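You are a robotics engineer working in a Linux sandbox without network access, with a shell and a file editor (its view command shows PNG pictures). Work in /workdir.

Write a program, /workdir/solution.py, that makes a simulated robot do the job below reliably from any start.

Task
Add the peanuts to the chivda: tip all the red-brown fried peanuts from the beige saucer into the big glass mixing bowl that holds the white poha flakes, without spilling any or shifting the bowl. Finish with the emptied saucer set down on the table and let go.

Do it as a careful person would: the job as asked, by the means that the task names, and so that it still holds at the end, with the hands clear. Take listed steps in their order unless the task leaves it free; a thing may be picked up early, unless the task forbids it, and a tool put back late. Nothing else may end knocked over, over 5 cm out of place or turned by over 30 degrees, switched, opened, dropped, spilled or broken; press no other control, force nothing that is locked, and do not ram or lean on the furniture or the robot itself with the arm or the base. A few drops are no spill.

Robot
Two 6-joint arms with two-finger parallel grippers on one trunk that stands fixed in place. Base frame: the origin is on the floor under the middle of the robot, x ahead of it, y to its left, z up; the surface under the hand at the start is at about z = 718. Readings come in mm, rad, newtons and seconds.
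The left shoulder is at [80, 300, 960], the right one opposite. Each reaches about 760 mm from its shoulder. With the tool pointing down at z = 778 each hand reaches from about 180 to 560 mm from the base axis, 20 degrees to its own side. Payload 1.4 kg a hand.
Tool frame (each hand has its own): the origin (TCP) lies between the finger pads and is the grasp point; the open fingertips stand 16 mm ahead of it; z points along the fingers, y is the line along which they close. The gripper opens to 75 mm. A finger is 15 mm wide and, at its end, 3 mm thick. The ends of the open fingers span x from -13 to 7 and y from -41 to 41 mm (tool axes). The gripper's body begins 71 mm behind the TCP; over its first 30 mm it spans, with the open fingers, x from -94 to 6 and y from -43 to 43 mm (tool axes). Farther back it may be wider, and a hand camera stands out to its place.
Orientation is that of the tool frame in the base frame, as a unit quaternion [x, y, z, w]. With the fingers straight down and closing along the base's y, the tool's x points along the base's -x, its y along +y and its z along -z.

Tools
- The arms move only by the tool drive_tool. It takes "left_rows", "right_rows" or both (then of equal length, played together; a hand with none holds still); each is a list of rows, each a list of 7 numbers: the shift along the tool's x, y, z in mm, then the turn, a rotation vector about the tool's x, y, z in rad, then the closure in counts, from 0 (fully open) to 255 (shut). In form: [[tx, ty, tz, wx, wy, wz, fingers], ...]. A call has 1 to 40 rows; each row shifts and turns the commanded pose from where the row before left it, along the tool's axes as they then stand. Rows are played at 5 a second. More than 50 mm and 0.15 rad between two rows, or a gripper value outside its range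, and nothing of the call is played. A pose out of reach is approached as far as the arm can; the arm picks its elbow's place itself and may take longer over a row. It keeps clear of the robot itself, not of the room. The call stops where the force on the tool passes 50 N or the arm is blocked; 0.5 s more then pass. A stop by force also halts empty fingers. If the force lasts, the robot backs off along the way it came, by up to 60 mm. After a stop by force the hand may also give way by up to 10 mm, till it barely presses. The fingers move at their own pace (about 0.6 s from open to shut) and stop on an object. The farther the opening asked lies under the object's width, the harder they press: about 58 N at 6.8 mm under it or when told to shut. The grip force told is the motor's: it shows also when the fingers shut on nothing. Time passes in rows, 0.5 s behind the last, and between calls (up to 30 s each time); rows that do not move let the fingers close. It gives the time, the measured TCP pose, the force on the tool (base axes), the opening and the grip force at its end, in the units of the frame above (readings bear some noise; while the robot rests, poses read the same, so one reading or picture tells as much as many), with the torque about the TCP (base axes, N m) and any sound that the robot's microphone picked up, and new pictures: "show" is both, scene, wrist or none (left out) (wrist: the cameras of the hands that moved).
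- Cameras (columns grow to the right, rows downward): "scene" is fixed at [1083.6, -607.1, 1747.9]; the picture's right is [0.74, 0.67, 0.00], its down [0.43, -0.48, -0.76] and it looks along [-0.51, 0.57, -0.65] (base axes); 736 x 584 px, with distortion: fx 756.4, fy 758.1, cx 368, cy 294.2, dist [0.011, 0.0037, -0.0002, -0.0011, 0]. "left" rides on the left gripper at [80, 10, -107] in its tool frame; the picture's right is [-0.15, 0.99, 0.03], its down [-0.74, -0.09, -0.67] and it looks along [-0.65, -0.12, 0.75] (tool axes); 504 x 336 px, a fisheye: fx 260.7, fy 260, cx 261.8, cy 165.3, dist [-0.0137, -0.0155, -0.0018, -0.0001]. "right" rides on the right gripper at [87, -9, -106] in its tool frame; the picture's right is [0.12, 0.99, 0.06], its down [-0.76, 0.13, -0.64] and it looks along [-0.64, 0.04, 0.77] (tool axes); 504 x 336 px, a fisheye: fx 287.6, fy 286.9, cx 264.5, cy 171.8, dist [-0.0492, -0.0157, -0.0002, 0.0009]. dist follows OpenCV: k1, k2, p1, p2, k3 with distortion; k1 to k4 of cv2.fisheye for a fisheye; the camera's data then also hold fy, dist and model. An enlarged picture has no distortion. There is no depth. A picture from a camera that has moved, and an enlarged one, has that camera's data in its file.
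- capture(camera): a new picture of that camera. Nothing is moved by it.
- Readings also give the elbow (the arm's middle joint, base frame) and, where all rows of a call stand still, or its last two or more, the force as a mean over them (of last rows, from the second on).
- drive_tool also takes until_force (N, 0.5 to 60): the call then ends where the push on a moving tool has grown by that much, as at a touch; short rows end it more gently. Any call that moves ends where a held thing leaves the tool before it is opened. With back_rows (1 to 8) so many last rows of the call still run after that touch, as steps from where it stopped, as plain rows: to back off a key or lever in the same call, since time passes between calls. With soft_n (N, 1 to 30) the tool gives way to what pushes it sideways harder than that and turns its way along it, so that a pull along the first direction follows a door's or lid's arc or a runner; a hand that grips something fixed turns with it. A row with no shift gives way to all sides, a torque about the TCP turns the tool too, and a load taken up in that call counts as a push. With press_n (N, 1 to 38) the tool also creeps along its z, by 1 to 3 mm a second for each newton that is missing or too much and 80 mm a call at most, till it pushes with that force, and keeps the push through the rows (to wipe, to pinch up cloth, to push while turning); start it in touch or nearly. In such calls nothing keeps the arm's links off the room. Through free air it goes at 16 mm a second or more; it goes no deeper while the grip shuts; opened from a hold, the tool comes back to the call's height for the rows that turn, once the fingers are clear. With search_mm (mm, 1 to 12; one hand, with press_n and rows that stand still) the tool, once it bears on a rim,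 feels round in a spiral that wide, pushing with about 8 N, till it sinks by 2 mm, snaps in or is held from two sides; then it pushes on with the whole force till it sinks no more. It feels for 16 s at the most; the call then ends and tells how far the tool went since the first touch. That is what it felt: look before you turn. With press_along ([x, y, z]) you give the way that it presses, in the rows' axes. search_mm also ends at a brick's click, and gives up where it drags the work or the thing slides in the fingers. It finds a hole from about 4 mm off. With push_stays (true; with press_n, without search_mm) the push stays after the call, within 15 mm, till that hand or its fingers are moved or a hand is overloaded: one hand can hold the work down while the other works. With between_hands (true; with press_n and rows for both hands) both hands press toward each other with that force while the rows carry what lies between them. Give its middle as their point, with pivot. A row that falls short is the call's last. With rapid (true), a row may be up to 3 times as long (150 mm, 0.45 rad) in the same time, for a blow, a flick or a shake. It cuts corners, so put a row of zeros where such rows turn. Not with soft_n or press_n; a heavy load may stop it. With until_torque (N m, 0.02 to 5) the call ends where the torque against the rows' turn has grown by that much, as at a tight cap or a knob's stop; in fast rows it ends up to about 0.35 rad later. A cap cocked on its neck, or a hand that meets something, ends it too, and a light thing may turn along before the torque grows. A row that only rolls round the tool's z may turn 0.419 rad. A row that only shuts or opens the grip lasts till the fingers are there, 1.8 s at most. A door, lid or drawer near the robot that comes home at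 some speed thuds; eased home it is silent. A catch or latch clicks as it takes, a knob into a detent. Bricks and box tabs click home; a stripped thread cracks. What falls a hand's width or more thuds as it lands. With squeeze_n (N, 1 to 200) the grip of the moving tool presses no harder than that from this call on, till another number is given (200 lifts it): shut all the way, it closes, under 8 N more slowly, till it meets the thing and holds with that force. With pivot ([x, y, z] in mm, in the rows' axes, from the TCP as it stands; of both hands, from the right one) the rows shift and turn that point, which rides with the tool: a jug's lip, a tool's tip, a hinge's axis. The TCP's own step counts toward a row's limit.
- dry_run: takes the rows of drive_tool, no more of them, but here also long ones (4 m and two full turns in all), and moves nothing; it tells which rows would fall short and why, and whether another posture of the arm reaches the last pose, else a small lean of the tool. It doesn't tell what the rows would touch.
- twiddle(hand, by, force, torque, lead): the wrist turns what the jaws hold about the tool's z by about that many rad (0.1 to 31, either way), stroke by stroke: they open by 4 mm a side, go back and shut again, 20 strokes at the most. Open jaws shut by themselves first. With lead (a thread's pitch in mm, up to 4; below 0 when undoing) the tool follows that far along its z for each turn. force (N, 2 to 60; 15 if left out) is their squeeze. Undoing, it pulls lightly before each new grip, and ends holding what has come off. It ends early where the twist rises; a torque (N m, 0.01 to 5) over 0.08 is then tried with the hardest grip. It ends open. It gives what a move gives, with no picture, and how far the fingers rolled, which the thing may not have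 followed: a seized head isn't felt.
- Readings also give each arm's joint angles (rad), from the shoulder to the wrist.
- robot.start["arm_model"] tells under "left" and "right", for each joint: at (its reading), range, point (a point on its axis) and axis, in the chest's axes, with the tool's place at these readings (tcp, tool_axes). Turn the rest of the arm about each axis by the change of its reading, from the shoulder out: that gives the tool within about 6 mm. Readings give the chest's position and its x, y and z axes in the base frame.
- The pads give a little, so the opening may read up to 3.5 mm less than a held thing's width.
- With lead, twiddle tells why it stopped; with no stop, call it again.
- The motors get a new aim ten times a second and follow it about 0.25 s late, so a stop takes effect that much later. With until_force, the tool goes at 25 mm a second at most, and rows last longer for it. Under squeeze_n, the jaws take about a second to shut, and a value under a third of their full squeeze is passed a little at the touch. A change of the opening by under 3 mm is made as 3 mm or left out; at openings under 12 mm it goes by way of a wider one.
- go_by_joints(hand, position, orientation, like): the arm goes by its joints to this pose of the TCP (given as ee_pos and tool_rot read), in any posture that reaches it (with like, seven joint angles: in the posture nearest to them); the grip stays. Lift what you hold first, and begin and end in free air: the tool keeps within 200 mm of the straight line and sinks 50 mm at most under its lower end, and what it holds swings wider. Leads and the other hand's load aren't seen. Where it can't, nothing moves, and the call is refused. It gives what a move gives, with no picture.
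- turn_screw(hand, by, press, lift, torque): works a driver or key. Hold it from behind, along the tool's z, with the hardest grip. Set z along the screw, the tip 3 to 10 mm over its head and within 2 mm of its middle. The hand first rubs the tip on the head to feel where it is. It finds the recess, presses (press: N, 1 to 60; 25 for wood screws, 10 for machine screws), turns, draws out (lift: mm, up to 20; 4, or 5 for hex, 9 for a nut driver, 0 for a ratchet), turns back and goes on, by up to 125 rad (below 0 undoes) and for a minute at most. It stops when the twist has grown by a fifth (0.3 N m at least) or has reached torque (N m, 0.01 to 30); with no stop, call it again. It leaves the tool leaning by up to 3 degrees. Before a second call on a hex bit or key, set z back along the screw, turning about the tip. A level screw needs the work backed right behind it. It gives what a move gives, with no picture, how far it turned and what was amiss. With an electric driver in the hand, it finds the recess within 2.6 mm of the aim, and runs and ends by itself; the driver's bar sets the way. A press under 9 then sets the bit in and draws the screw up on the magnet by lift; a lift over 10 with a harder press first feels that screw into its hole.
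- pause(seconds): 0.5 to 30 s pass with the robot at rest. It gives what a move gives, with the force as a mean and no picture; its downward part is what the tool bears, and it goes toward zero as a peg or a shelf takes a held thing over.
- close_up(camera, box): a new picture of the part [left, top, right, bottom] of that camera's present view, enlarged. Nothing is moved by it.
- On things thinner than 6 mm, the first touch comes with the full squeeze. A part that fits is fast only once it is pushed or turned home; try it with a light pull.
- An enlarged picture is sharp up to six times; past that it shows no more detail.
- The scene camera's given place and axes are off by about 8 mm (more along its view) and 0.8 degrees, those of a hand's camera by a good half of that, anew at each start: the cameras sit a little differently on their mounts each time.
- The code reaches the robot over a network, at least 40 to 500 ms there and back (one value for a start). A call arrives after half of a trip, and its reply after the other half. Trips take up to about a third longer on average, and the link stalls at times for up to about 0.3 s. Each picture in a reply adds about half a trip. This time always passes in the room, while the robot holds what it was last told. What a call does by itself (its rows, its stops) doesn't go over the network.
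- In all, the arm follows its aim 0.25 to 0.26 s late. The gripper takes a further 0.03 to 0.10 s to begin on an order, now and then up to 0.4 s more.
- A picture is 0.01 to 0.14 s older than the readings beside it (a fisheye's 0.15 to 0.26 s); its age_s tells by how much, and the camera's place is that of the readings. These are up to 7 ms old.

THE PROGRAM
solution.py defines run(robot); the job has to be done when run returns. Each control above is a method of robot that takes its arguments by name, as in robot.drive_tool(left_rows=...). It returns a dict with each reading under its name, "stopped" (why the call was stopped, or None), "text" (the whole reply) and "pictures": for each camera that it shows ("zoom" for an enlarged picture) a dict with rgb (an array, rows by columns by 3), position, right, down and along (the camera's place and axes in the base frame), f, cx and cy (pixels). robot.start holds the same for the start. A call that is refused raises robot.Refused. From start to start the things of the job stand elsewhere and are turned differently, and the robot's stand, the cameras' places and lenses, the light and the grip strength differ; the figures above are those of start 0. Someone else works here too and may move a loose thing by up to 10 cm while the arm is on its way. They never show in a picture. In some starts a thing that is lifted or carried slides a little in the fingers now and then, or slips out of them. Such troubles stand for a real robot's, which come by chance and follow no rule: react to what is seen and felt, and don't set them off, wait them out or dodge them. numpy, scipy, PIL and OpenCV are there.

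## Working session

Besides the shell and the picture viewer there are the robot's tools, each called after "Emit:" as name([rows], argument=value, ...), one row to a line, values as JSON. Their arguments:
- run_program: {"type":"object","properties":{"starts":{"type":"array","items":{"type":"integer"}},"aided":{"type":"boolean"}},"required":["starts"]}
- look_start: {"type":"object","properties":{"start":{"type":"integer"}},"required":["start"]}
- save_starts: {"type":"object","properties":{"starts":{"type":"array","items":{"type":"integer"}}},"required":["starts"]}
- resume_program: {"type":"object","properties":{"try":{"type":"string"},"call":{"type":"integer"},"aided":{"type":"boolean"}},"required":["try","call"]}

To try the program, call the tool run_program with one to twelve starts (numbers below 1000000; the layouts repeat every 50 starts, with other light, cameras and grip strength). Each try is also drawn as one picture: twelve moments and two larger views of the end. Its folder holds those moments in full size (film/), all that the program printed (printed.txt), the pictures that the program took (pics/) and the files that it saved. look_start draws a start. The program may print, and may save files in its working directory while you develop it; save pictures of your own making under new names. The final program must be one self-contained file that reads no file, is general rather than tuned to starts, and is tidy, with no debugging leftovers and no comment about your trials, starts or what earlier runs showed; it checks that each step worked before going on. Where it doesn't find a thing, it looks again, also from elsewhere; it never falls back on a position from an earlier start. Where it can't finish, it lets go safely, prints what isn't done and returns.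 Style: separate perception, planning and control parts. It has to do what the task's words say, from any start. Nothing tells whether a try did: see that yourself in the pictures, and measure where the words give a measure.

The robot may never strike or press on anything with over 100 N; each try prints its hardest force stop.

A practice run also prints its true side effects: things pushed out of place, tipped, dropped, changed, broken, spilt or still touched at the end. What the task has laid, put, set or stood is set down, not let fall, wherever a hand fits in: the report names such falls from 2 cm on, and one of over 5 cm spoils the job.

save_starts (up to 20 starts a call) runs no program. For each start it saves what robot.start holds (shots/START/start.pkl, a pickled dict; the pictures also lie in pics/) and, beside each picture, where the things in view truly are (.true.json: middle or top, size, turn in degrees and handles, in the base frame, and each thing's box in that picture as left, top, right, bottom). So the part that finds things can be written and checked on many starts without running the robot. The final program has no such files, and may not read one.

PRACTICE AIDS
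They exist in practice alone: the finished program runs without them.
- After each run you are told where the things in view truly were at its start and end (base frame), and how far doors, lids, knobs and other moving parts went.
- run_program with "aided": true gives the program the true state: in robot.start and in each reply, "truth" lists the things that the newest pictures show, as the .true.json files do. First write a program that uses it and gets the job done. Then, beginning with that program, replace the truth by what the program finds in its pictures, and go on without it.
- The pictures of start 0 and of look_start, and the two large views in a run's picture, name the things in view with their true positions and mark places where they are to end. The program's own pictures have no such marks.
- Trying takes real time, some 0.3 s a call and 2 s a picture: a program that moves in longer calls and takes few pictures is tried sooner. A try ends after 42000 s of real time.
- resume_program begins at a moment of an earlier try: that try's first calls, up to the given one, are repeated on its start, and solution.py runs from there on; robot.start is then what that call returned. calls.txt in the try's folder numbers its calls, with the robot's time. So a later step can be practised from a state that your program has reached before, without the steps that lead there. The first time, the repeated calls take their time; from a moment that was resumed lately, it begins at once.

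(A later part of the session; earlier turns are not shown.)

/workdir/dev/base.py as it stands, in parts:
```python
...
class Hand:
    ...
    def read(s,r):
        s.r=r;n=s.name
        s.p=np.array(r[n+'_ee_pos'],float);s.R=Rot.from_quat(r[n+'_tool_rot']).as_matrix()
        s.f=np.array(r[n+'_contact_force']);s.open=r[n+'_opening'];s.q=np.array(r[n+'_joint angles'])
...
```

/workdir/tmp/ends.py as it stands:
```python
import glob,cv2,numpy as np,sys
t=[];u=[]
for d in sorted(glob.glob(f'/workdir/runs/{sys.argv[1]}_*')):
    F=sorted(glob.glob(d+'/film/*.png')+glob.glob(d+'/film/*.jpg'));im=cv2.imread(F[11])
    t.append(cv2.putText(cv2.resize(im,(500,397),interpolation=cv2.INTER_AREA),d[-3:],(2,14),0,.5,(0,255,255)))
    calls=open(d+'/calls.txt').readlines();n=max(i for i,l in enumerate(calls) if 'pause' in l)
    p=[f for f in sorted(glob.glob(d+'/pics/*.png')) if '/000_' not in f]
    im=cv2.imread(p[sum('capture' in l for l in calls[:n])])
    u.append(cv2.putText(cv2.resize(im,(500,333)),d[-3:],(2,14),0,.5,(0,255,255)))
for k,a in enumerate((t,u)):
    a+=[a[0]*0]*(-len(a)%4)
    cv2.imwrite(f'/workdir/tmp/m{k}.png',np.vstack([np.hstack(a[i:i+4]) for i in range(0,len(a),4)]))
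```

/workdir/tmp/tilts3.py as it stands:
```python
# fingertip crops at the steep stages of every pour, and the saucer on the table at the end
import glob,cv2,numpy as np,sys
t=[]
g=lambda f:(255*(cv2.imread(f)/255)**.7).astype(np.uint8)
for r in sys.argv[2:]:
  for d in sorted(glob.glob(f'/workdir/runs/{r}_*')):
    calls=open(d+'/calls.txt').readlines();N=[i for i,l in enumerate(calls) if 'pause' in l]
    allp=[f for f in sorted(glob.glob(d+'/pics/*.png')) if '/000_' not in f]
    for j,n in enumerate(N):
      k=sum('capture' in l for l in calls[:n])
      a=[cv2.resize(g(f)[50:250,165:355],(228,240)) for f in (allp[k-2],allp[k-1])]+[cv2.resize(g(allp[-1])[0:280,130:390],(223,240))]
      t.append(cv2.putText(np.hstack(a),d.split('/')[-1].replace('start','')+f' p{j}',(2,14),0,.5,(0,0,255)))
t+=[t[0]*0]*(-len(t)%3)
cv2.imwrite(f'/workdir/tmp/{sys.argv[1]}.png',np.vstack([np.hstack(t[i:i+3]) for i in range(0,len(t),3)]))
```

View /workdir/tmp/m2.png

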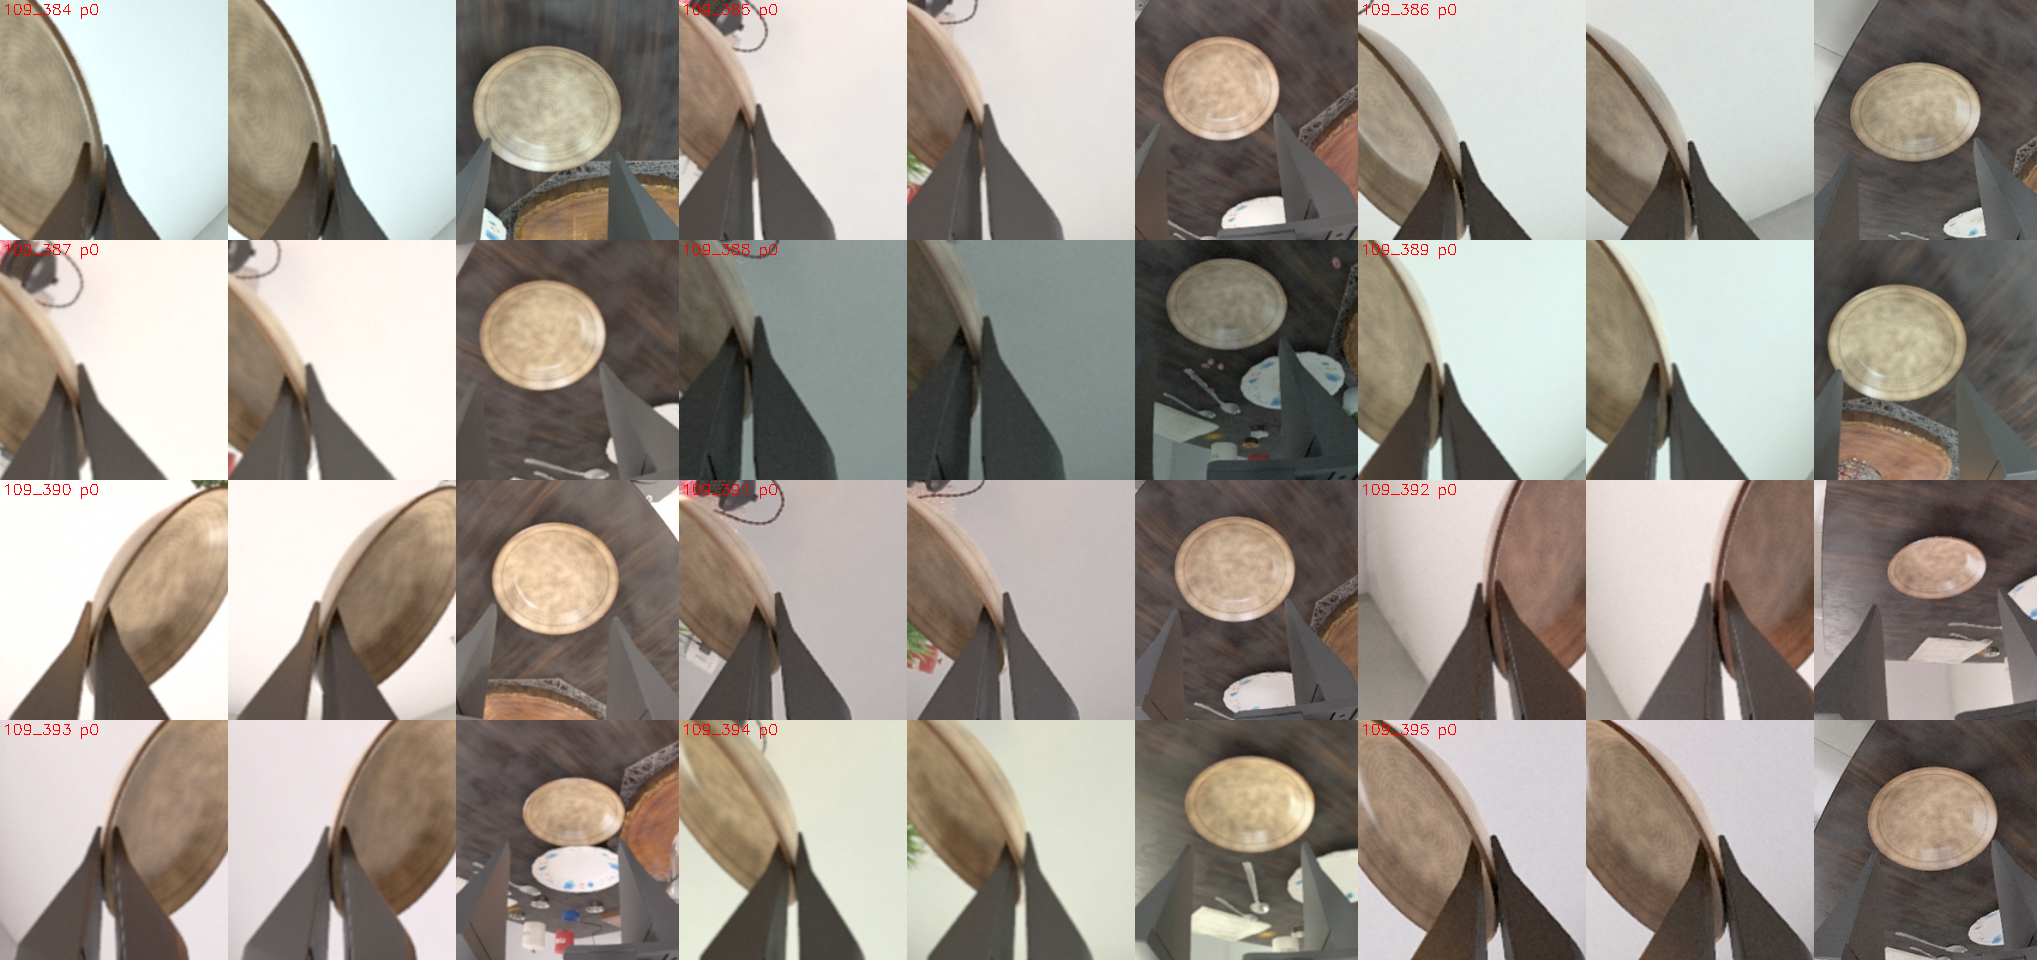

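Emit:
run_program(starts=[396,397,398,399,400,401,402,403,404,405,406,407])

```text
start 396: the program ran to its end; ended at 160 s after 78 calls; force stops 0; side effects: none; picture: runs/111_start396/film.png
truly, at the start (base frame, mm): saucer of fried peanuts middle [364.0, -184.0, 771.0], turned 161.0 degrees; glass mixing bowl middle [634.0, 66.0, 822.0], turned -5.0 degrees; spoon middle [490.0, -383.0, 766.0], turned 5.0 degrees; saucer of chana dal middle [574.0, 360.0, 768.0], turned -70.0 degrees; steel snack bowl middle [478.0, 484.0, 778.0], turned -107.0 degrees; flowered plate middle [581.0, -193.0, 769.0], turned -62.0 degrees; teaspoon middle [561.0, -434.0, 764.0], turned 4.0 degrees; napkin middle [542.0, -549.0, 759.0], its own corners [[446.0, -454.0, 758.0], [446.0, -461.0, 759.0], [453.0, -459.0, 760.0], [456.0, -456.0, 761.0]], 26% lying open; salt cup middle [675.0, -384.0, 768.0], turned -118.0 degrees; kitchen scale tare button middle [440.0, 591.0, 776.0], slid to -0.0 (shut 0.0, open 2.0); steel snack bowl middle [623.0, 500.0, 778.0], turned -102.0 degrees; round wooden board middle [623.0, 65.0, 770.0], turned -90.0 degrees; artificial fir tree middle [737.0, 216.0, 837.0], turned -90.0 degrees; openwork place mat middle [643.0, 68.0, 758.0], turned -90.0 degrees; turmeric cup middle [716.0, -447.0, 768.0], turned -142.0 degrees; artificial spider plant middle [728.0, -132.0, 847.0], turned -90.0 degrees
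truly, at the end (base frame, mm): saucer of fried peanuts middle [359.0, -179.0, 771.0], turned 168.0 degrees; glass mixing bowl middle [634.0, 66.0, 822.0], turned -5.0 degrees; steel snack bowl middle [478.0, 484.0, 778.0], turned -107.0 degrees; saucer of chana dal middle [574.0, 360.0, 768.0], turned -70.0 degrees; kitchen scale tare button middle [440.0, 591.0, 776.0], slid to -0.0 (shut 0.0, open 2.0); napkin middle [542.0, -549.0, 759.0], its own corners [[446.0, -454.0, 758.0], [446.0, -461.0, 759.0], [453.0, -459.0, 760.0], [456.0, -456.0, 761.0]], 26% lying open
truly, parts that move: kitchen scale tare button slides from 0 (shut) to 2 (open) mm: -0 at the start, -0 to -0 on the way, -0 at the end
Done: the saucer was tipped out over the bowl and stands empty on the table.

start 397: the program ran to its end; ended at 201 s after 90 calls; force stops 0; side effects: none; picture: runs/111_start397/film.png
truly, at the start (base frame, mm): saucer of fried peanuts middle [351.0, -155.0, 838.0], turned -139.0 degrees; glass mixing bowl middle [765.0, 183.0, 895.0], turned -142.0 degrees; teaspoon middle [561.0, -329.0, 830.0], turned 29.0 degrees; spoon middle [614.0, -238.0, 832.0], turned -24.0 degrees; napkin middle [598.0, -499.0, 825.0], its own corners [[500.0, -382.0, 824.0], [499.0, -388.0, 825.0], [508.0, -387.0, 826.0], [512.0, -384.0, 827.0]], 26% lying open; flowered plate middle [680.0, -103.0, 836.0], turned -67.0 degrees; salt cup middle [769.0, -364.0, 835.0], turned -107.0 degrees; round wooden board middle [755.0, 183.0, 836.0], turned -95.0 degrees; saucer of chana dal middle [726.0, 511.0, 835.0], turned -116.0 degrees; openwork place mat middle [778.0, 184.0, 824.0], turned -95.0 degrees; turmeric cup middle [792.0, -470.0, 835.0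], turned -51.0 degrees
truly, at the end (base frame, mm): saucer of fried peanuts middle [349.0, -145.0, 838.0], turned -139.0 degrees; glass mixing bowl middle [765.0, 183.0, 895.0], turned -142.0 degrees; napkin middle [598.0, -499.0, 825.0], its own corners [[500.0, -382.0, 824.0], [499.0, -388.0, 825.0], [508.0, -387.0, 826.0], [512.0, -384.0, 827.0]], 26% lying open; teaspoon middle [561.0, -329.0, 830.0], turned 29.0 degrees
Done: the saucer was tipped out over the bowl and stands empty on the table.

start 398: the program ran to its end; ended at 210 s after 105 calls; force stops 0; side effects: none; picture: runs/111_start398/film.png
truly, at the start (base frame, mm): saucer of fried peanuts middle [354.0, -95.0, 751.0], turned 163.0 degrees; glass mixing bowl middle [721.0, 113.0, 802.0], turned 144.0 degrees; spoon middle [550.0, -283.0, 745.0], turned 16.0 degrees; teaspoon middle [600.0, -360.0, 744.0], turned 4.0 degrees; saucer of chana dal middle [614.0, 422.0, 748.0], turned -91.0 degrees; steel snack bowl middle [536.0, 537.0, 757.0], turned -132.0 degrees; napkin middle [592.0, -492.0, 739.0], its own corners [[496.0, -392.0, 738.0], [496.0, -398.0, 739.0], [503.0, -397.0, 740.0], [507.0, -394.0, 741.0]], 26% lying open; flowered plate middle [642.0, -130.0, 749.0], turned -63.0 degrees; salt cup middle [723.0, -345.0, 748.0], turned -140.0 degrees; round wooden board middle [694.0, 132.0, 749.0], turned -91.0 degrees; openwork place mat middle [714.0, 134.0, 738.0], turned -91.0 degrees; turmeric cup middle [755.0, -422.0, 748.0], turned -51.0 degrees; kitchen scale tare button middle [517.0, 684.0, 756.0], slid to -0.0 (shut 0.0, open 2.0); artificial fir tree middle [814.0, 282.0, 817.0], turned -91.0 degrees; sugar cup middle [806.0, -329.0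, 750.0], turned -79.0 degrees; steel snack bowl middle [682.0, 603.0, 757.0], turned -78.0 degrees
truly, at the end (base frame, mm): saucer of fried peanuts middle [347.0, -104.0, 751.0], turned 164.0 degrees; glass mixing bowl middle [721.0, 113.0, 802.0], turned 144.0 degrees
truly, parts that move: kitchen scale tare button slides from 0 (shut) to 2 (open) mm: -0 at the start, -0 to -0 on the way, -0 at the end
Setback: the left arm was stopped: stopped in row 11 (left hand): the held thing left the tool; the commanded pose is now the measured one
Done: the saucer was tipped out over the bowl and stands empty on the table.
The saucer slipped out of the fingers on the way; peanuts may have been spilt.

start 399: the program ran to its end; ended at 225 s after 109 calls; force stops 0; side effects: none; picture: runs/111_start399/film.png
truly, at the start (base frame, mm): saucer of fried peanuts middle [420.0, 65.0, 885.0], turned 102.0 degrees; glass mixing bowl middle [804.0, 308.0, 943.0], turned -141.0 degrees; teaspoon middle [703.0, -225.0, 877.0], turned -10.0 degrees
truly, at the end (base frame, mm): saucer of fried peanuts middle [413.0, 69.0, 885.0], turned 102.0 degrees; glass mixing bowl middle [804.0, 308.0, 943.0], turned -141.0 degrees; teaspoon middle [703.0, -225.0, 877.0], turned -10.0 degrees
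Setback: the saucer was lost from sight on the way to it
Done: the saucer was tipped out over the bowl and stands empty on the table.

start 400: the program ran to its end; ended at 126 s after 59 calls; force stops 0; side effects: none; picture: runs/111_start400/film.png
truly, at the start (base frame, mm): saucer of fried peanuts middle [370.0, 54.0, 731.0], turned 52.0 degrees; glass mixing bowl middle [672.0, 216.0, 781.0], turned 95.0 degrees; teaspoon middle [600.0, -271.0, 724.0], turned 2.0 degrees; spoon middle [587.0, -186.0, 726.0], turned -14.0 degrees; saucer of chana dal middle [549.0, 499.0, 728.0], turned -84.0 degrees; napkin middle [667.0, -407.0, 720.0], its own corners [[560.0, -324.0, 718.0], [561.0, -330.0, 720.0], [567.0, -327.0, 721.0], [570.0, -324.0, 722.0]], 26% lying open; round wooden board middle [677.0, 216.0, 730.0], turned -83.0 degrees; steel snack bowl middle [449.0, 614.0, 738.0], turned -131.0 degrees; openwork place mat middle [697.0, 221.0, 719.0], turned -83.0 degrees; flowered plate middle [664.0, -47.0, 729.0], turned -55.0 degrees; artificial fir tree middle [773.0, 380.0, 796.0], turned -83.0 degrees; salt cup middle [781.0, -255.0, 729.0], turned -53.0 degrees; steel snack bowl middle [625.0, 630.0, 738.0], turned -50.0 degrees; turmeric cup middle [806.0, -333.0, 729.0], turned -102.0 degrees
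truly, at the end (base frame, mm): saucer of fried peanuts middle [371.0, 55.0, 731.0], turned 49.0 degrees; glass mixing bowl middle [672.0, 216.0, 781.0], turned 95.0 degrees; steel snack bowl middle [449.0, 614.0, 738.0], turned -131.0 degrees; saucer of chana dal middle [549.0, 499.0, 728.0], turned -84.0 degrees
Done: the saucer was tipped out over the bowl and stands empty on the table.

start 401: the program ran to its end; ended at 155 s after 77 calls; force stops 0; side effects: none; picture: runs/111_start401/film.png
truly, at the start (base frame, mm): saucer of fried peanuts middle [370.0, -30.0, 815.0], turned -177.0 degrees; glass mixing bowl middle [700.0, 130.0, 871.0], turned -63.0 degrees; spoon middle [562.0, -281.0, 810.0], turned 3.0 degrees; saucer of chana dal middle [533.0, 453.0, 812.0], turned -58.0 degrees; teaspoon middle [604.0, -369.0, 807.0], turned -24.0 degrees; flowered plate middle [658.0, -121.0, 813.0], turned -59.0 degrees; round wooden board middle [690.0, 170.0, 814.0], turned -87.0 degrees; napkin middle [635.0, -520.0, 802.0], its own corners [[522.0, -419.0, 801.0], [523.0, -426.0, 802.0], [530.0, -424.0, 803.0], [534.0, -420.0, 805.0]], 26% lying open; steel snack bowl middle [498.0, 620.0, 822.0], turned -122.0 degrees; openwork place mat middle [712.0, 174.0, 801.0], turned -87.0 degrees; salt cup middle [784.0, -353.0, 812.0], turned -142.0 degrees; chilli cup middle [783.0, -207.0, 812.0], turned -102.0 degrees; artificial fir tree middle [808.0, 344.0, 886.0], turned -87.0 degrees; steel snack bowl middle [629.0, 636.0, 822.0], turned -124.0 degrees
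truly, at the end (base frame, mm): saucer of fried peanuts middle [364.0, -23.0, 815.0], turned -176.0 degrees; glass mixing bowl middle [700.0, 130.0, 871.0], turned -63.0 degrees; saucer of chana dal middle [533.0, 453.0, 812.0], turned -58.0 degrees; spoon middle [562.0, -281.0, 810.0], turned 3.0 degrees; teaspoon middle [604.0, -369.0, 807.0], turned -24.0 degrees; napkin middle [635.0, -520.0, 802.0], its own corners [[522.0, -419.0, 801.0], [523.0, -426.0, 802.0], [530.0, -424.0, 803.0], [534.0, -420.0, 805.0]], 26% lying open
Done: the saucer was tipped out over the bowl and stands empty on the table.

start 402: the program ran to its end; ended at 338 s after 167 calls; force stops 0; side effects: spilled 6 ml or g; spilled 6 ml, and the words allow no drop; something was spilt; picture: runs/111_start402/film.png
truly, at the start (base frame, mm): saucer of fried peanuts middle [357.0, -258.0, 785.0], turned -173.0 degrees; glass mixing bowl middle [724.0, 80.0, 837.0], turned 111.0 degrees; spoon middle [553.0, -328.0, 780.0], turned -27.0 degrees; saucer of chana dal middle [612.0, 375.0, 782.0], turned -55.0 degrees; teaspoon middle [576.0, -427.0, 779.0], turned 7.0 degrees; flowered plate middle [639.0, -190.0, 783.0], turned -66.0 degrees; steel snack bowl middle [581.0, 526.0, 792.0], turned -146.0 degrees; napkin middle [574.0, -552.0, 773.0], its own corners [[482.0, -448.0, 772.0], [482.0, -454.0, 773.0], [489.0, -452.0, 774.0], [492.0, -450.0, 776.0]], 26% lying open; salt cup middle [706.0, -424.0, 783.0], turned -54.0 degrees; steel snack bowl middle [713.0, 478.0, 792.0], turned -51.0 degrees; kitchen scale tare button middle [552.0, 644.0, 790.0], slid to -0.0 (shut 0.0, open 2.0); round wooden board middle [701.0, 71.0, 784.0], turned -94.0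 degrees; chilli cup middle [799.0, -333.0, 783.0], turned -76.0 degrees; openwork place mat middle [722.0, 73.0, 772.0], turned -94.0 degrees; artificial spider plant middle [794.0, -138.0, 868.0], turned -94.0 degrees; artificial fir tree middle [828.0, 218.0, 856.0], turned -94.0 degrees
truly, at the end (base frame, mm): saucer of fried peanuts middle [400.0, -260.0, 785.0], turned -176.0 degrees; glass mixing bowl middle [724.0, 80.0, 837.0], turned 111.0 degrees
truly, parts that move: kitchen scale tare button slides from 0 (shut) to 2 (open) mm: -0 at the start, -0 to -0 on the way, -0 at the end
Setback: the left arm was stopped: stopped in row 11 (left hand): the held thing left the tool; the commanded pose is now the measured one
Setback: the left arm was stopped: stopped in row 15 (left hand): the held thing left the tool; the commanded pose is now the measured one
Done: the saucer was tipped out over the bowl and stands empty on the table.
The saucer slipped out of the fingers on the way; peanuts may have been spilt.

start 403: the program ran to its end; ended at 165 s after 62 calls; force stops 0; side effects: none; picture: runs/111_start403/film.png
truly, at the start (base frame, mm): saucer of fried peanuts middle [419.0, -180.0, 741.0], turned -52.0 degrees; glass mixing bowl middle [709.0, 58.0, 791.0], turned -4.0 degrees; saucer of chana dal middle [552.0, 365.0, 738.0], turned -127.0 degrees; spoon middle [577.0, -325.0, 735.0], turned -14.0 degrees; teaspoon middle [573.0, -386.0, 734.0], turned -19.0 degrees; steel snack bowl middle [543.0, 511.0, 747.0], turned -124.0 degrees; flowered plate middle [665.0, -170.0, 739.0], turned -60.0 degrees; salt cup middle [712.0, -322.0, 738.0], turned -86.0 degrees; napkin middle [633.0, -531.0, 729.0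], its own corners [[534.0, -437.0, 728.0], [534.0, -443.0, 729.0], [541.0, -441.0, 730.0], [544.0, -438.0, 731.0]], 26% lying open; kitchen scale tare button middle [519.0, 641.0, 745.0], slid to -0.0 (shut 0.0, open 2.0); steel snack bowl middle [693.0, 515.0, 747.0], turned -113.0 degrees; round wooden board middle [702.0, 93.0, 739.0], turned -88.0 degrees; openwork place mat middle [723.0, 96.0, 728.0], turned -88.0 degrees; turmeric cup middle [761.0, -477.0, 738.0], turned -101.0 degrees; chilli cup middle [811.0, -318.0, 738.0], turned -106.0 degrees; artificial fir tree middle [815.0, 248.0, 807.0], turned -88.0 degrees
truly, at the end (base frame, mm): saucer of fried peanuts middle [413.0, -168.0, 741.0], turned -52.0 degrees; glass mixing bowl middle [709.0, 58.0, 791.0], turned -4.0 degrees; saucer of chana dal middle [552.0, 365.0, 738.0], turned -127.0 degrees
truly, parts that move: kitchen scale tare button slides from 0 (shut) to 2 (open) mm: -0 at the start, -0 to -0 on the way, -0 at the end
Done: the saucer was tipped out over the bowl and stands empty on the table.

start 404: the program ran to its end; ended at 143 s after 73 calls; force stops 0; side effects: none; picture: runs/111_start404/film.png
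truly, at the start (base frame, mm): saucer of fried peanuts middle [368.0, -110.0, 823.0], turned 158.0 degrees; glass mixing bowl middle [708.0, 60.0, 879.0], turned 140.0 degrees; spoon middle [571.0, -329.0, 818.0], turned -19.0 degrees; saucer of chana dal middle [579.0, 415.0, 820.0], turned -63.0 degrees; teaspoon middle [546.0, -439.0, 815.0], turned -5.0 degrees; flowered plate middle [630.0, -181.0, 820.0], turned -65.0 degrees; napkin middle [563.0, -573.0, 810.0], its own corners [[462.0, -461.0, 808.0], [462.0, -467.0, 810.0], [470.0, -466.0, 811.0], [474.0, -463.0, 812.0]], 26% lying open; steel snack bowl middle [563.0, 587.0, 830.0], turned -102.0 degrees; round wooden board middle [695.0, 103.0, 821.0], turned -93.0 degrees; salt cup middle [745.0, -391.0, 820.0], turned -108.0 degrees; chilli cup middle [770.0, -245.0, 820.0], turned -105.0 degrees; turmeric cup middle [732.0, -478.0, 820.0], turned -43.0 degrees; openwork place mat middle [717.0, 104.0, 809.0], turned -93.0 degrees; steel snack bowl middle [725.0, 560.0, 830.0], turned -127.0 degrees; artificial spider plant middle [798.0, -123.0, 910.0], turned -93.0 degrees; kitchen scale tare button middle [562.0, 698.0, 828.0], slid to -0.0 (shut 0.0, open 2.0)
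truly, at the end (base frame, mm): saucer of fried peanuts middle [367.0, -104.0, 823.0], turned 161.0 degrees; glass mixing bowl middle [708.0, 60.0, 879.0], turned 140.0 degrees; teaspoon middle [546.0, -439.0, 815.0], turned -5.0 degrees; napkin middle [563.0, -573.0, 810.0], its own corners [[462.0, -461.0, 808.0], [462.0, -467.0, 810.0], [470.0, -466.0, 811.0], [474.0, -463.0, 812.0]], 26% lying open; spoon middle [571.0, -329.0, 818.0], turned -19.0 degrees
truly, parts that move: kitchen scale tare button slides from 0 (shut) to 2 (open) mm: -0 at the start, -0 to -0 on the way, -0 at the end
Done: the saucer was tipped out over the bowl and stands empty on the table.

start 405: the program ran to its end; ended at 156 s after 86 calls; force stops 0; side effects: none; picture: runs/111_start405/film.png
truly, at the start (base frame, mm): saucer of fried peanuts middle [378.0, -117.0, 712.0], turned -140.0 degrees; glass mixing bowl middle [720.0, 155.0, 760.0], turned -89.0 degrees; steel snack bowl middle [499.0, 523.0, 718.0], turned -100.0 degrees; teaspoon middle [613.0, -339.0, 705.0], turned 2.0 degrees; saucer of chana dal middle [609.0, 439.0, 709.0], turned -56.0 degrees; spoon middle [638.0, -241.0, 707.0], turned -29.0 degrees; napkin middle [688.0, -454.0, 700.0], its own corners [[584.0, -372.0, 699.0], [585.0, -378.0, 700.0], [591.0, -375.0, 701.0], [594.0, -372.0, 702.0]], 26% lying open; round wooden board middle [701.0, 154.0, 710.0], turned -83.0 degrees; steel snack bowl middle [618.0, 573.0, 718.0], turned -79.0 degrees; flowered plate middle [688.0, -103.0, 709.0], turned -55.0 degrees; kitchen scale tare button middle [496.0, 652.0, 716.0], slid to -0.0 (shut 0.0, open 2.0); openwork place mat middle [721.0, 159.0, 699.0], turned -83.0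 degrees; artificial fir tree middle [796.0, 313.0, 775.0], turned -83.0 degrees; salt cup middle [787.0, -314.0, 709.0], turned -123.0 degrees
truly, at the end (base frame, mm): saucer of fried peanuts middle [371.0, -112.0, 712.0], turned -145.0 degrees; glass mixing bowl middle [720.0, 155.0, 760.0], turned -89.0 degrees
truly, parts that move: kitchen scale tare button slides from 0 (shut) to 2 (open) mm: -0 at the start, -0 to -0 on the way, -0 at the end
Done: the saucer was tipped out over the bowl and stands empty on the table.

start 406: the program ran to its end; ended at 192 s after 83 calls; force stops 0; side effects: none; picture: runs/111_start406/film.png
truly, at the start (base frame, mm): saucer of fried peanuts middle [398.0, 160.0, 868.0], turned 178.0 degrees; glass mixing bowl middle [803.0, 219.0, 925.0], turned -170.0 degrees; teaspoon middle [686.0, -288.0, 861.0], turned 20.0 degrees; spoon middle [685.0, -220.0, 863.0], turned 27.0 degrees; saucer of chana dal middle [613.0, 572.0, 865.0], turned -132.0 degrees; napkin middle [722.0, -433.0, 855.0], its own corners [[608.0, -332.0, 854.0], [608.0, -339.0, 855.0], [616.0, -336.0, 856.0], [619.0, -333.0, 857.0]], 26% lying open; round wooden board middle [777.0, 264.0, 867.0], turned -87.0 degrees; openwork place mat middle [800.0, 268.0, 854.0], turned -87.0 degrees; flowered plate middle [745.0, -30.0, 866.0], turned -59.0 degrees
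truly, at the end (base frame, mm): saucer of fried peanuts middle [396.0, 161.0, 868.0], turned 177.0 degrees; glass mixing bowl middle [803.0, 219.0, 925.0], turned -170.0 degrees; saucer of chana dal middle [613.0, 572.0, 865.0], turned -132.0 degrees; teaspoon middle [686.0, -288.0, 861.0], turned 20.0 degrees; steel snack bowl middle [587.0, 726.0, 876.0], turned -74.0 degrees; spoon middle [685.0, -220.0, 863.0], turned 27.0 degrees
Done: the saucer was tipped out over the bowl and stands empty on the table.

start 407: the program ran to its end; ended at 143 s after 62 calls; force stops 0; side effects: none; picture: runs/111_start407/film.png
truly, at the start (base frame, mm): saucer of fried peanuts middle [334.0, 61.0, 749.0], turned 11.0 degrees; glass mixing bowl middle [645.0, 145.0, 800.0], turned -6.0 degrees; teaspoon middle [525.0, -341.0, 742.0], turned 5.0 degrees; saucer of chana dal middle [520.0, 419.0, 746.0], turned -107.0 degrees; spoon middle [575.0, -267.0, 744.0], turned -5.0 degrees; napkin middle [570.0, -486.0, 737.0], its own corners [[471.0, -391.0, 736.0], [471.0, -397.0, 737.0], [478.0, -395.0, 738.0], [481.0, -392.0, 739.0]], 26% lying open; steel snack bowl middle [447.0, 559.0, 756.0], turned -148.0 degrees; flowered plate middle [604.0, -123.0, 747.0], turned -61.0 degrees; salt cup middle [680.0, -337.0, 746.0], turned -90.0 degrees; round wooden board middle [644.0, 140.0, 748.0], turned -89.0 degrees; openwork place mat middle [665.0, 143.0, 736.0], turned -89.0 degrees; steel snack bowl middle [597.0, 564.0, 756.0], turned -69.0 degrees; artificial fir tree middle [758.0, 295.0, 814.0], turned -89.0 degrees; kitchen scale tare button middle [429.0, 694.0, 754.0], slid to -0.0 (shut 0.0, open 2.0); chilli cup middle [777.0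, -192.0, 746.0], turned -108.0 degrees; turmeric cup middle [798.0, -388.0, 746.0], turned -54.0 degrees
truly, at the end (base frame, mm): saucer of fried peanuts middle [333.0, 60.0, 749.0], turned 8.0 degrees; glass mixing bowl middle [645.0, 145.0, 800.0], turned -6.0 degrees; steel snack bowl middle [447.0, 559.0, 756.0], turned -148.0 degrees; teaspoon middle [525.0, -341.0, 742.0], turned 5.0 degrees; saucer of chana dal middle [520.0, 419.0, 746.0], turned -107.0 degrees; spoon middle [575.0, -267.0, 744.0], turned -5.0 degrees
truly, parts that move: kitchen scale tare button slides from 0 (shut) to 2 (open) mm: -0 at the start, -0 to -0 on the way, -0 at the end
Done: the saucer was tipped out over the bowl and stands empty on the table.
```

```bash
cd /workdir && python3 tmp/tilts3.py m2 111 && python3 tmp/ends.py 111 && cmp solution.py runs/111_start407/solution.py && echo same; grep -n -i "truth\|pickle\|open(\|imwrite\|start [0-9]\|debug\|todo" solution.py; grep -n "print(" solution.py
```

```text
same
1416:            print("Setback:", trouble)
1418:            print("Stopping:", trouble)
1426:        print("Done: the saucer was tipped out over the bowl and stands empty on the table.")
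1429:        print("Not done:", "the saucer is not seen on the table." if job.emptied else "the peanuts are not all in the bowl.")
1431:        print("The saucer slipped out of the fingers on the way; peanuts may have been spilt.")
```

View /workdir/tmp/m2.png

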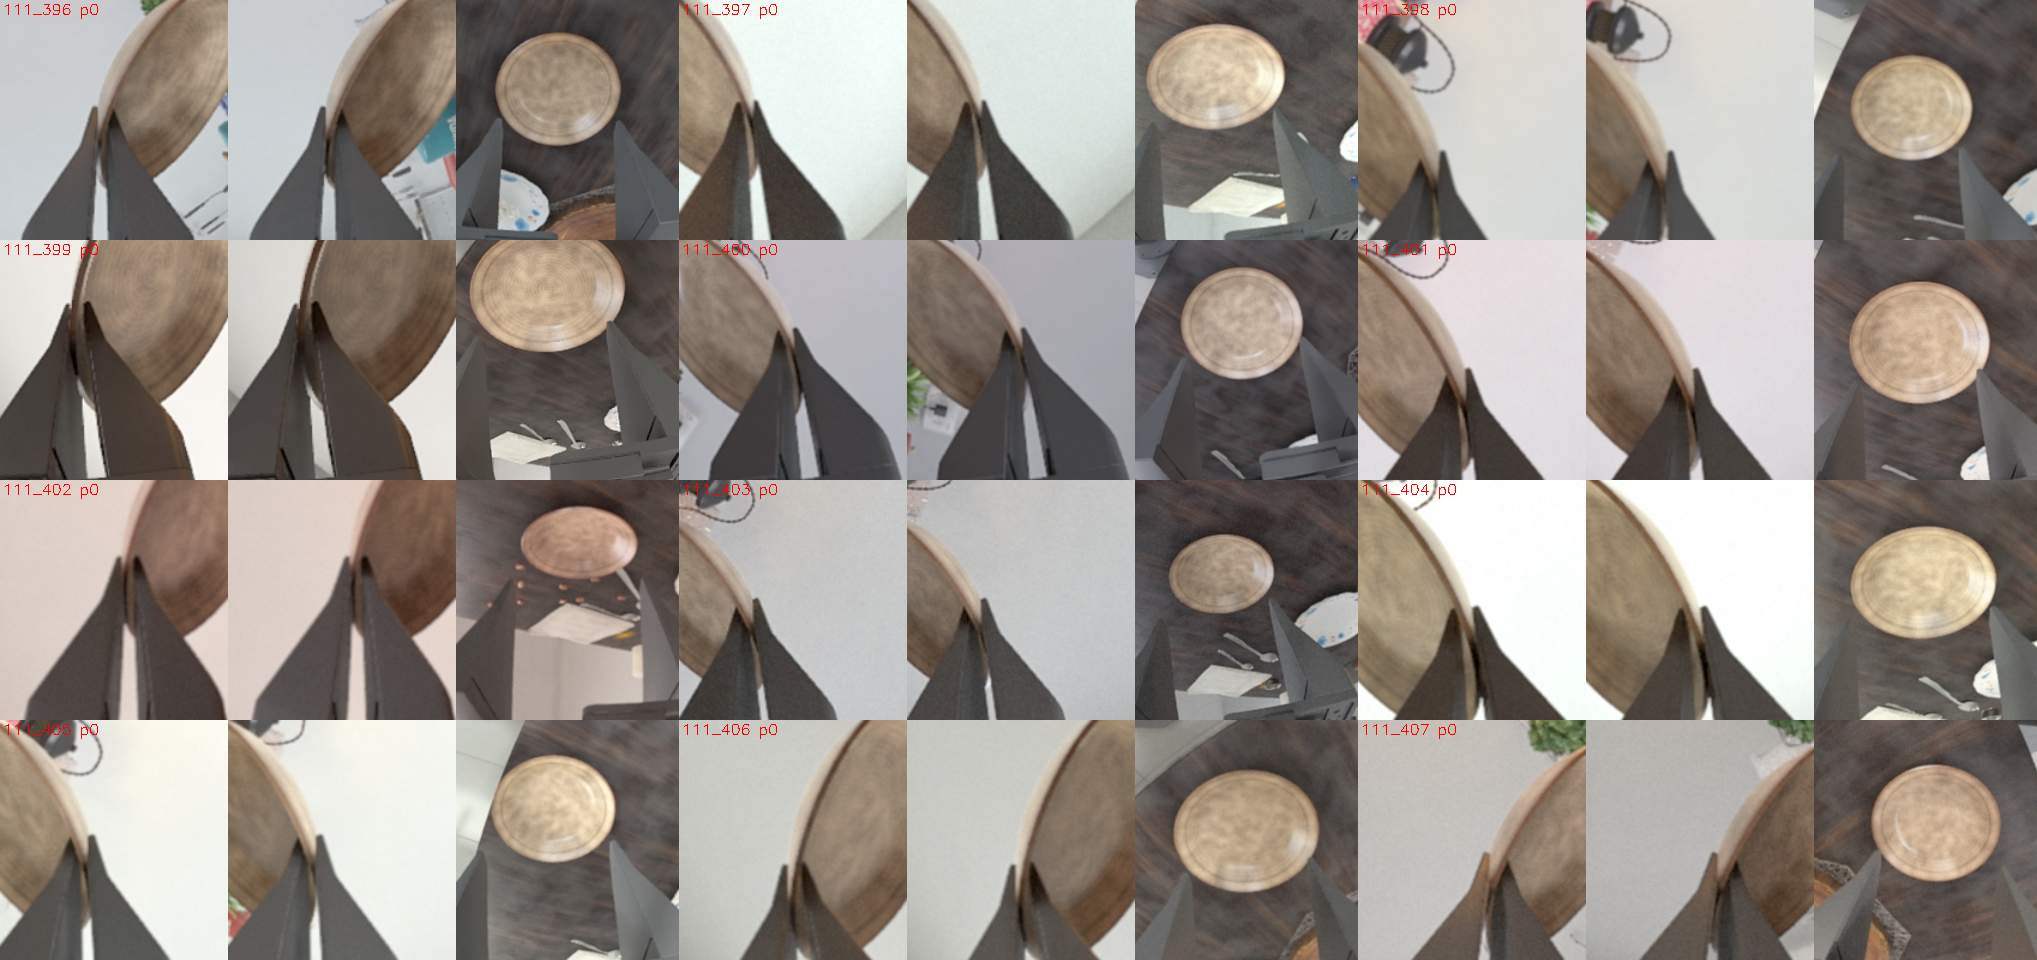

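View /workdir/tmp/m0.png

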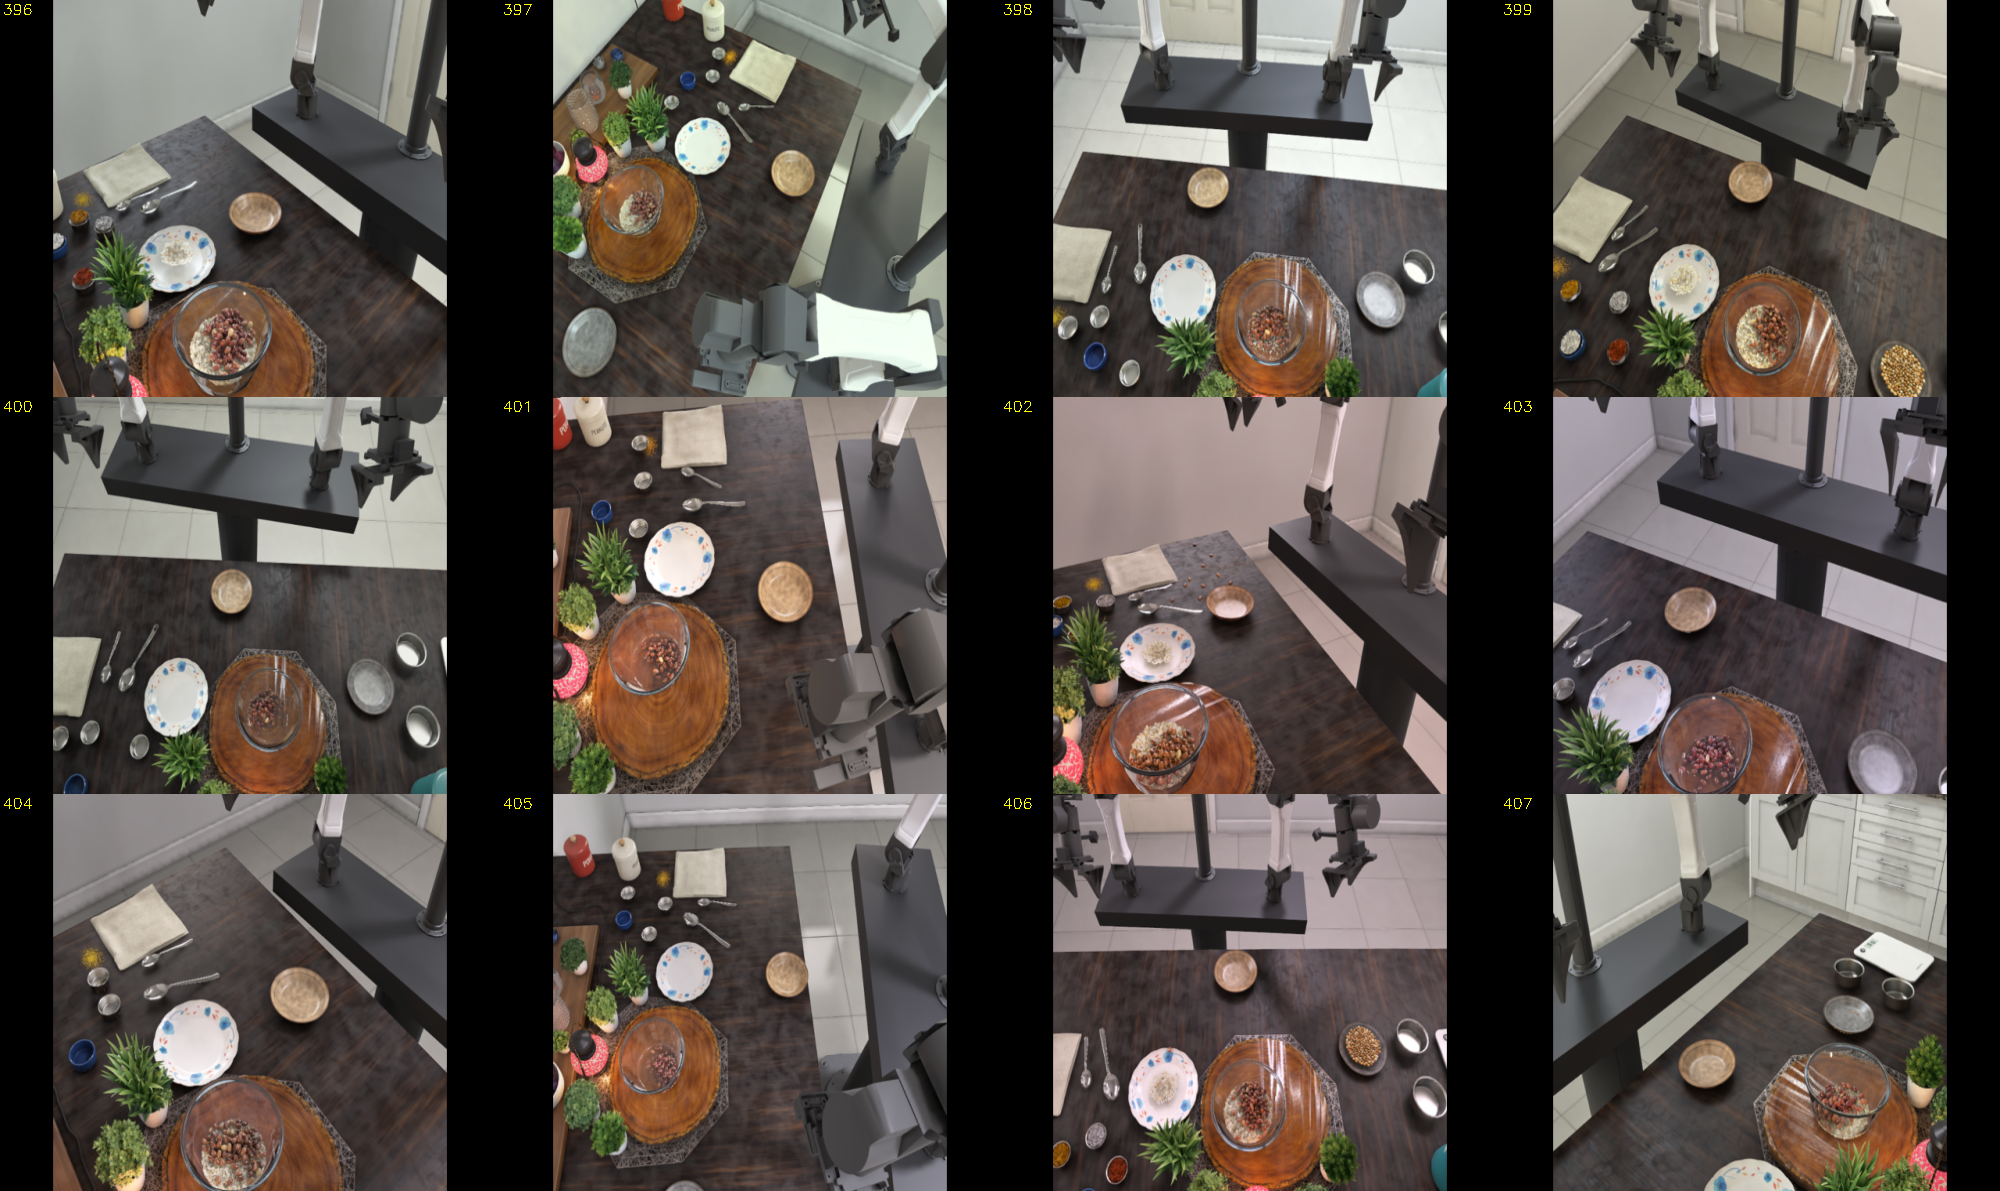

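View /workdir/runs/111_start398/film.png

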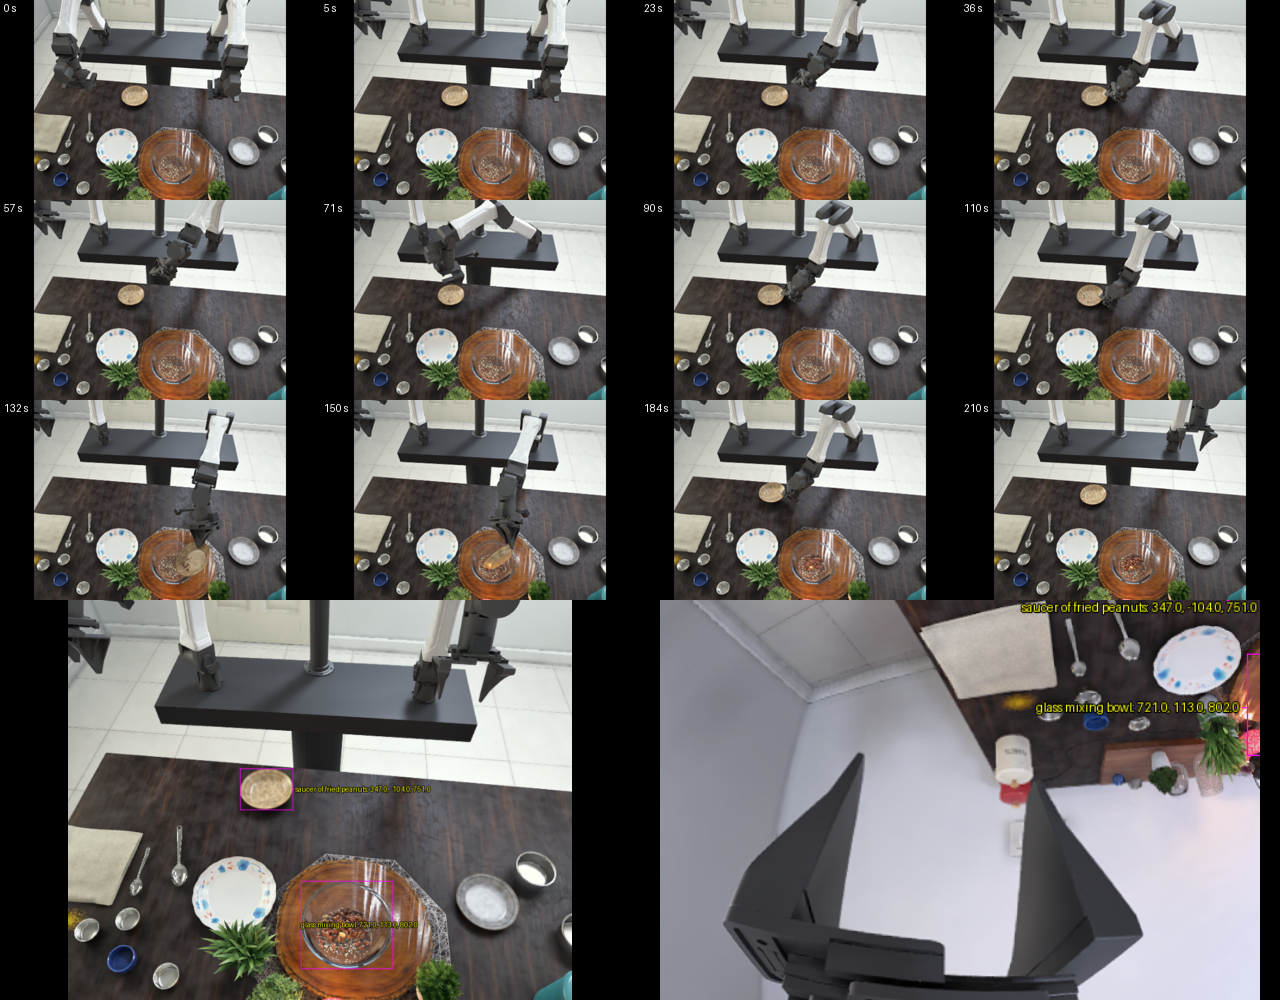

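```bash
cd /workdir && wc -l solution.py && python3 -c "import ast;ast.parse(open('solution.py').read());print('parses')" && md5sum solution.py && find . -name 'solution*.py' -path '*109*' -o -name 'solution*.py' -path '*111*' | head | xargs -r md5sum; grep -nE "truth|open\(|imread|imwrite|pickle|np\.load|np\.save" solution.py; ls -la --time-style=full-iso solution.py; ls -dt */ | head -8
```

```text
1431 solution.py
parses
d7799c378031c77ccf0baa3f04229099  solution.py
d7799c378031c77ccf0baa3f04229099  ./runs/111_start403/solution.py
d7799c378031c77ccf0baa3f04229099  ./runs/109_start389/solution.py
d7799c378031c77ccf0baa3f04229099  ./runs/109_start388/solution.py
d7799c378031c77ccf0baa3f04229099  ./runs/109_start394/solution.py
d7799c378031c77ccf0baa3f04229099  ./runs/111_start400/solution.py
d7799c378031c77ccf0baa3f04229099  ./runs/111_start404/solution.py
d7799c378031c77ccf0baa3f04229099  ./runs/111_start398/solution.py
d7799c378031c77ccf0baa3f04229099  ./runs/109_start384/solution.py
d7799c378031c77ccf0baa3f04229099  ./runs/111_start406/solution.py
d7799c378031c77ccf0baa3f04229099  ./runs/109_start390/solution.py
-rw-r--r-- 1 agent agent 68982 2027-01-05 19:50:18.223484225 +0000 solution.py
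runs/
src_109/
src/
tmp/
dev/
src_106/
src_105/
src_100/
```

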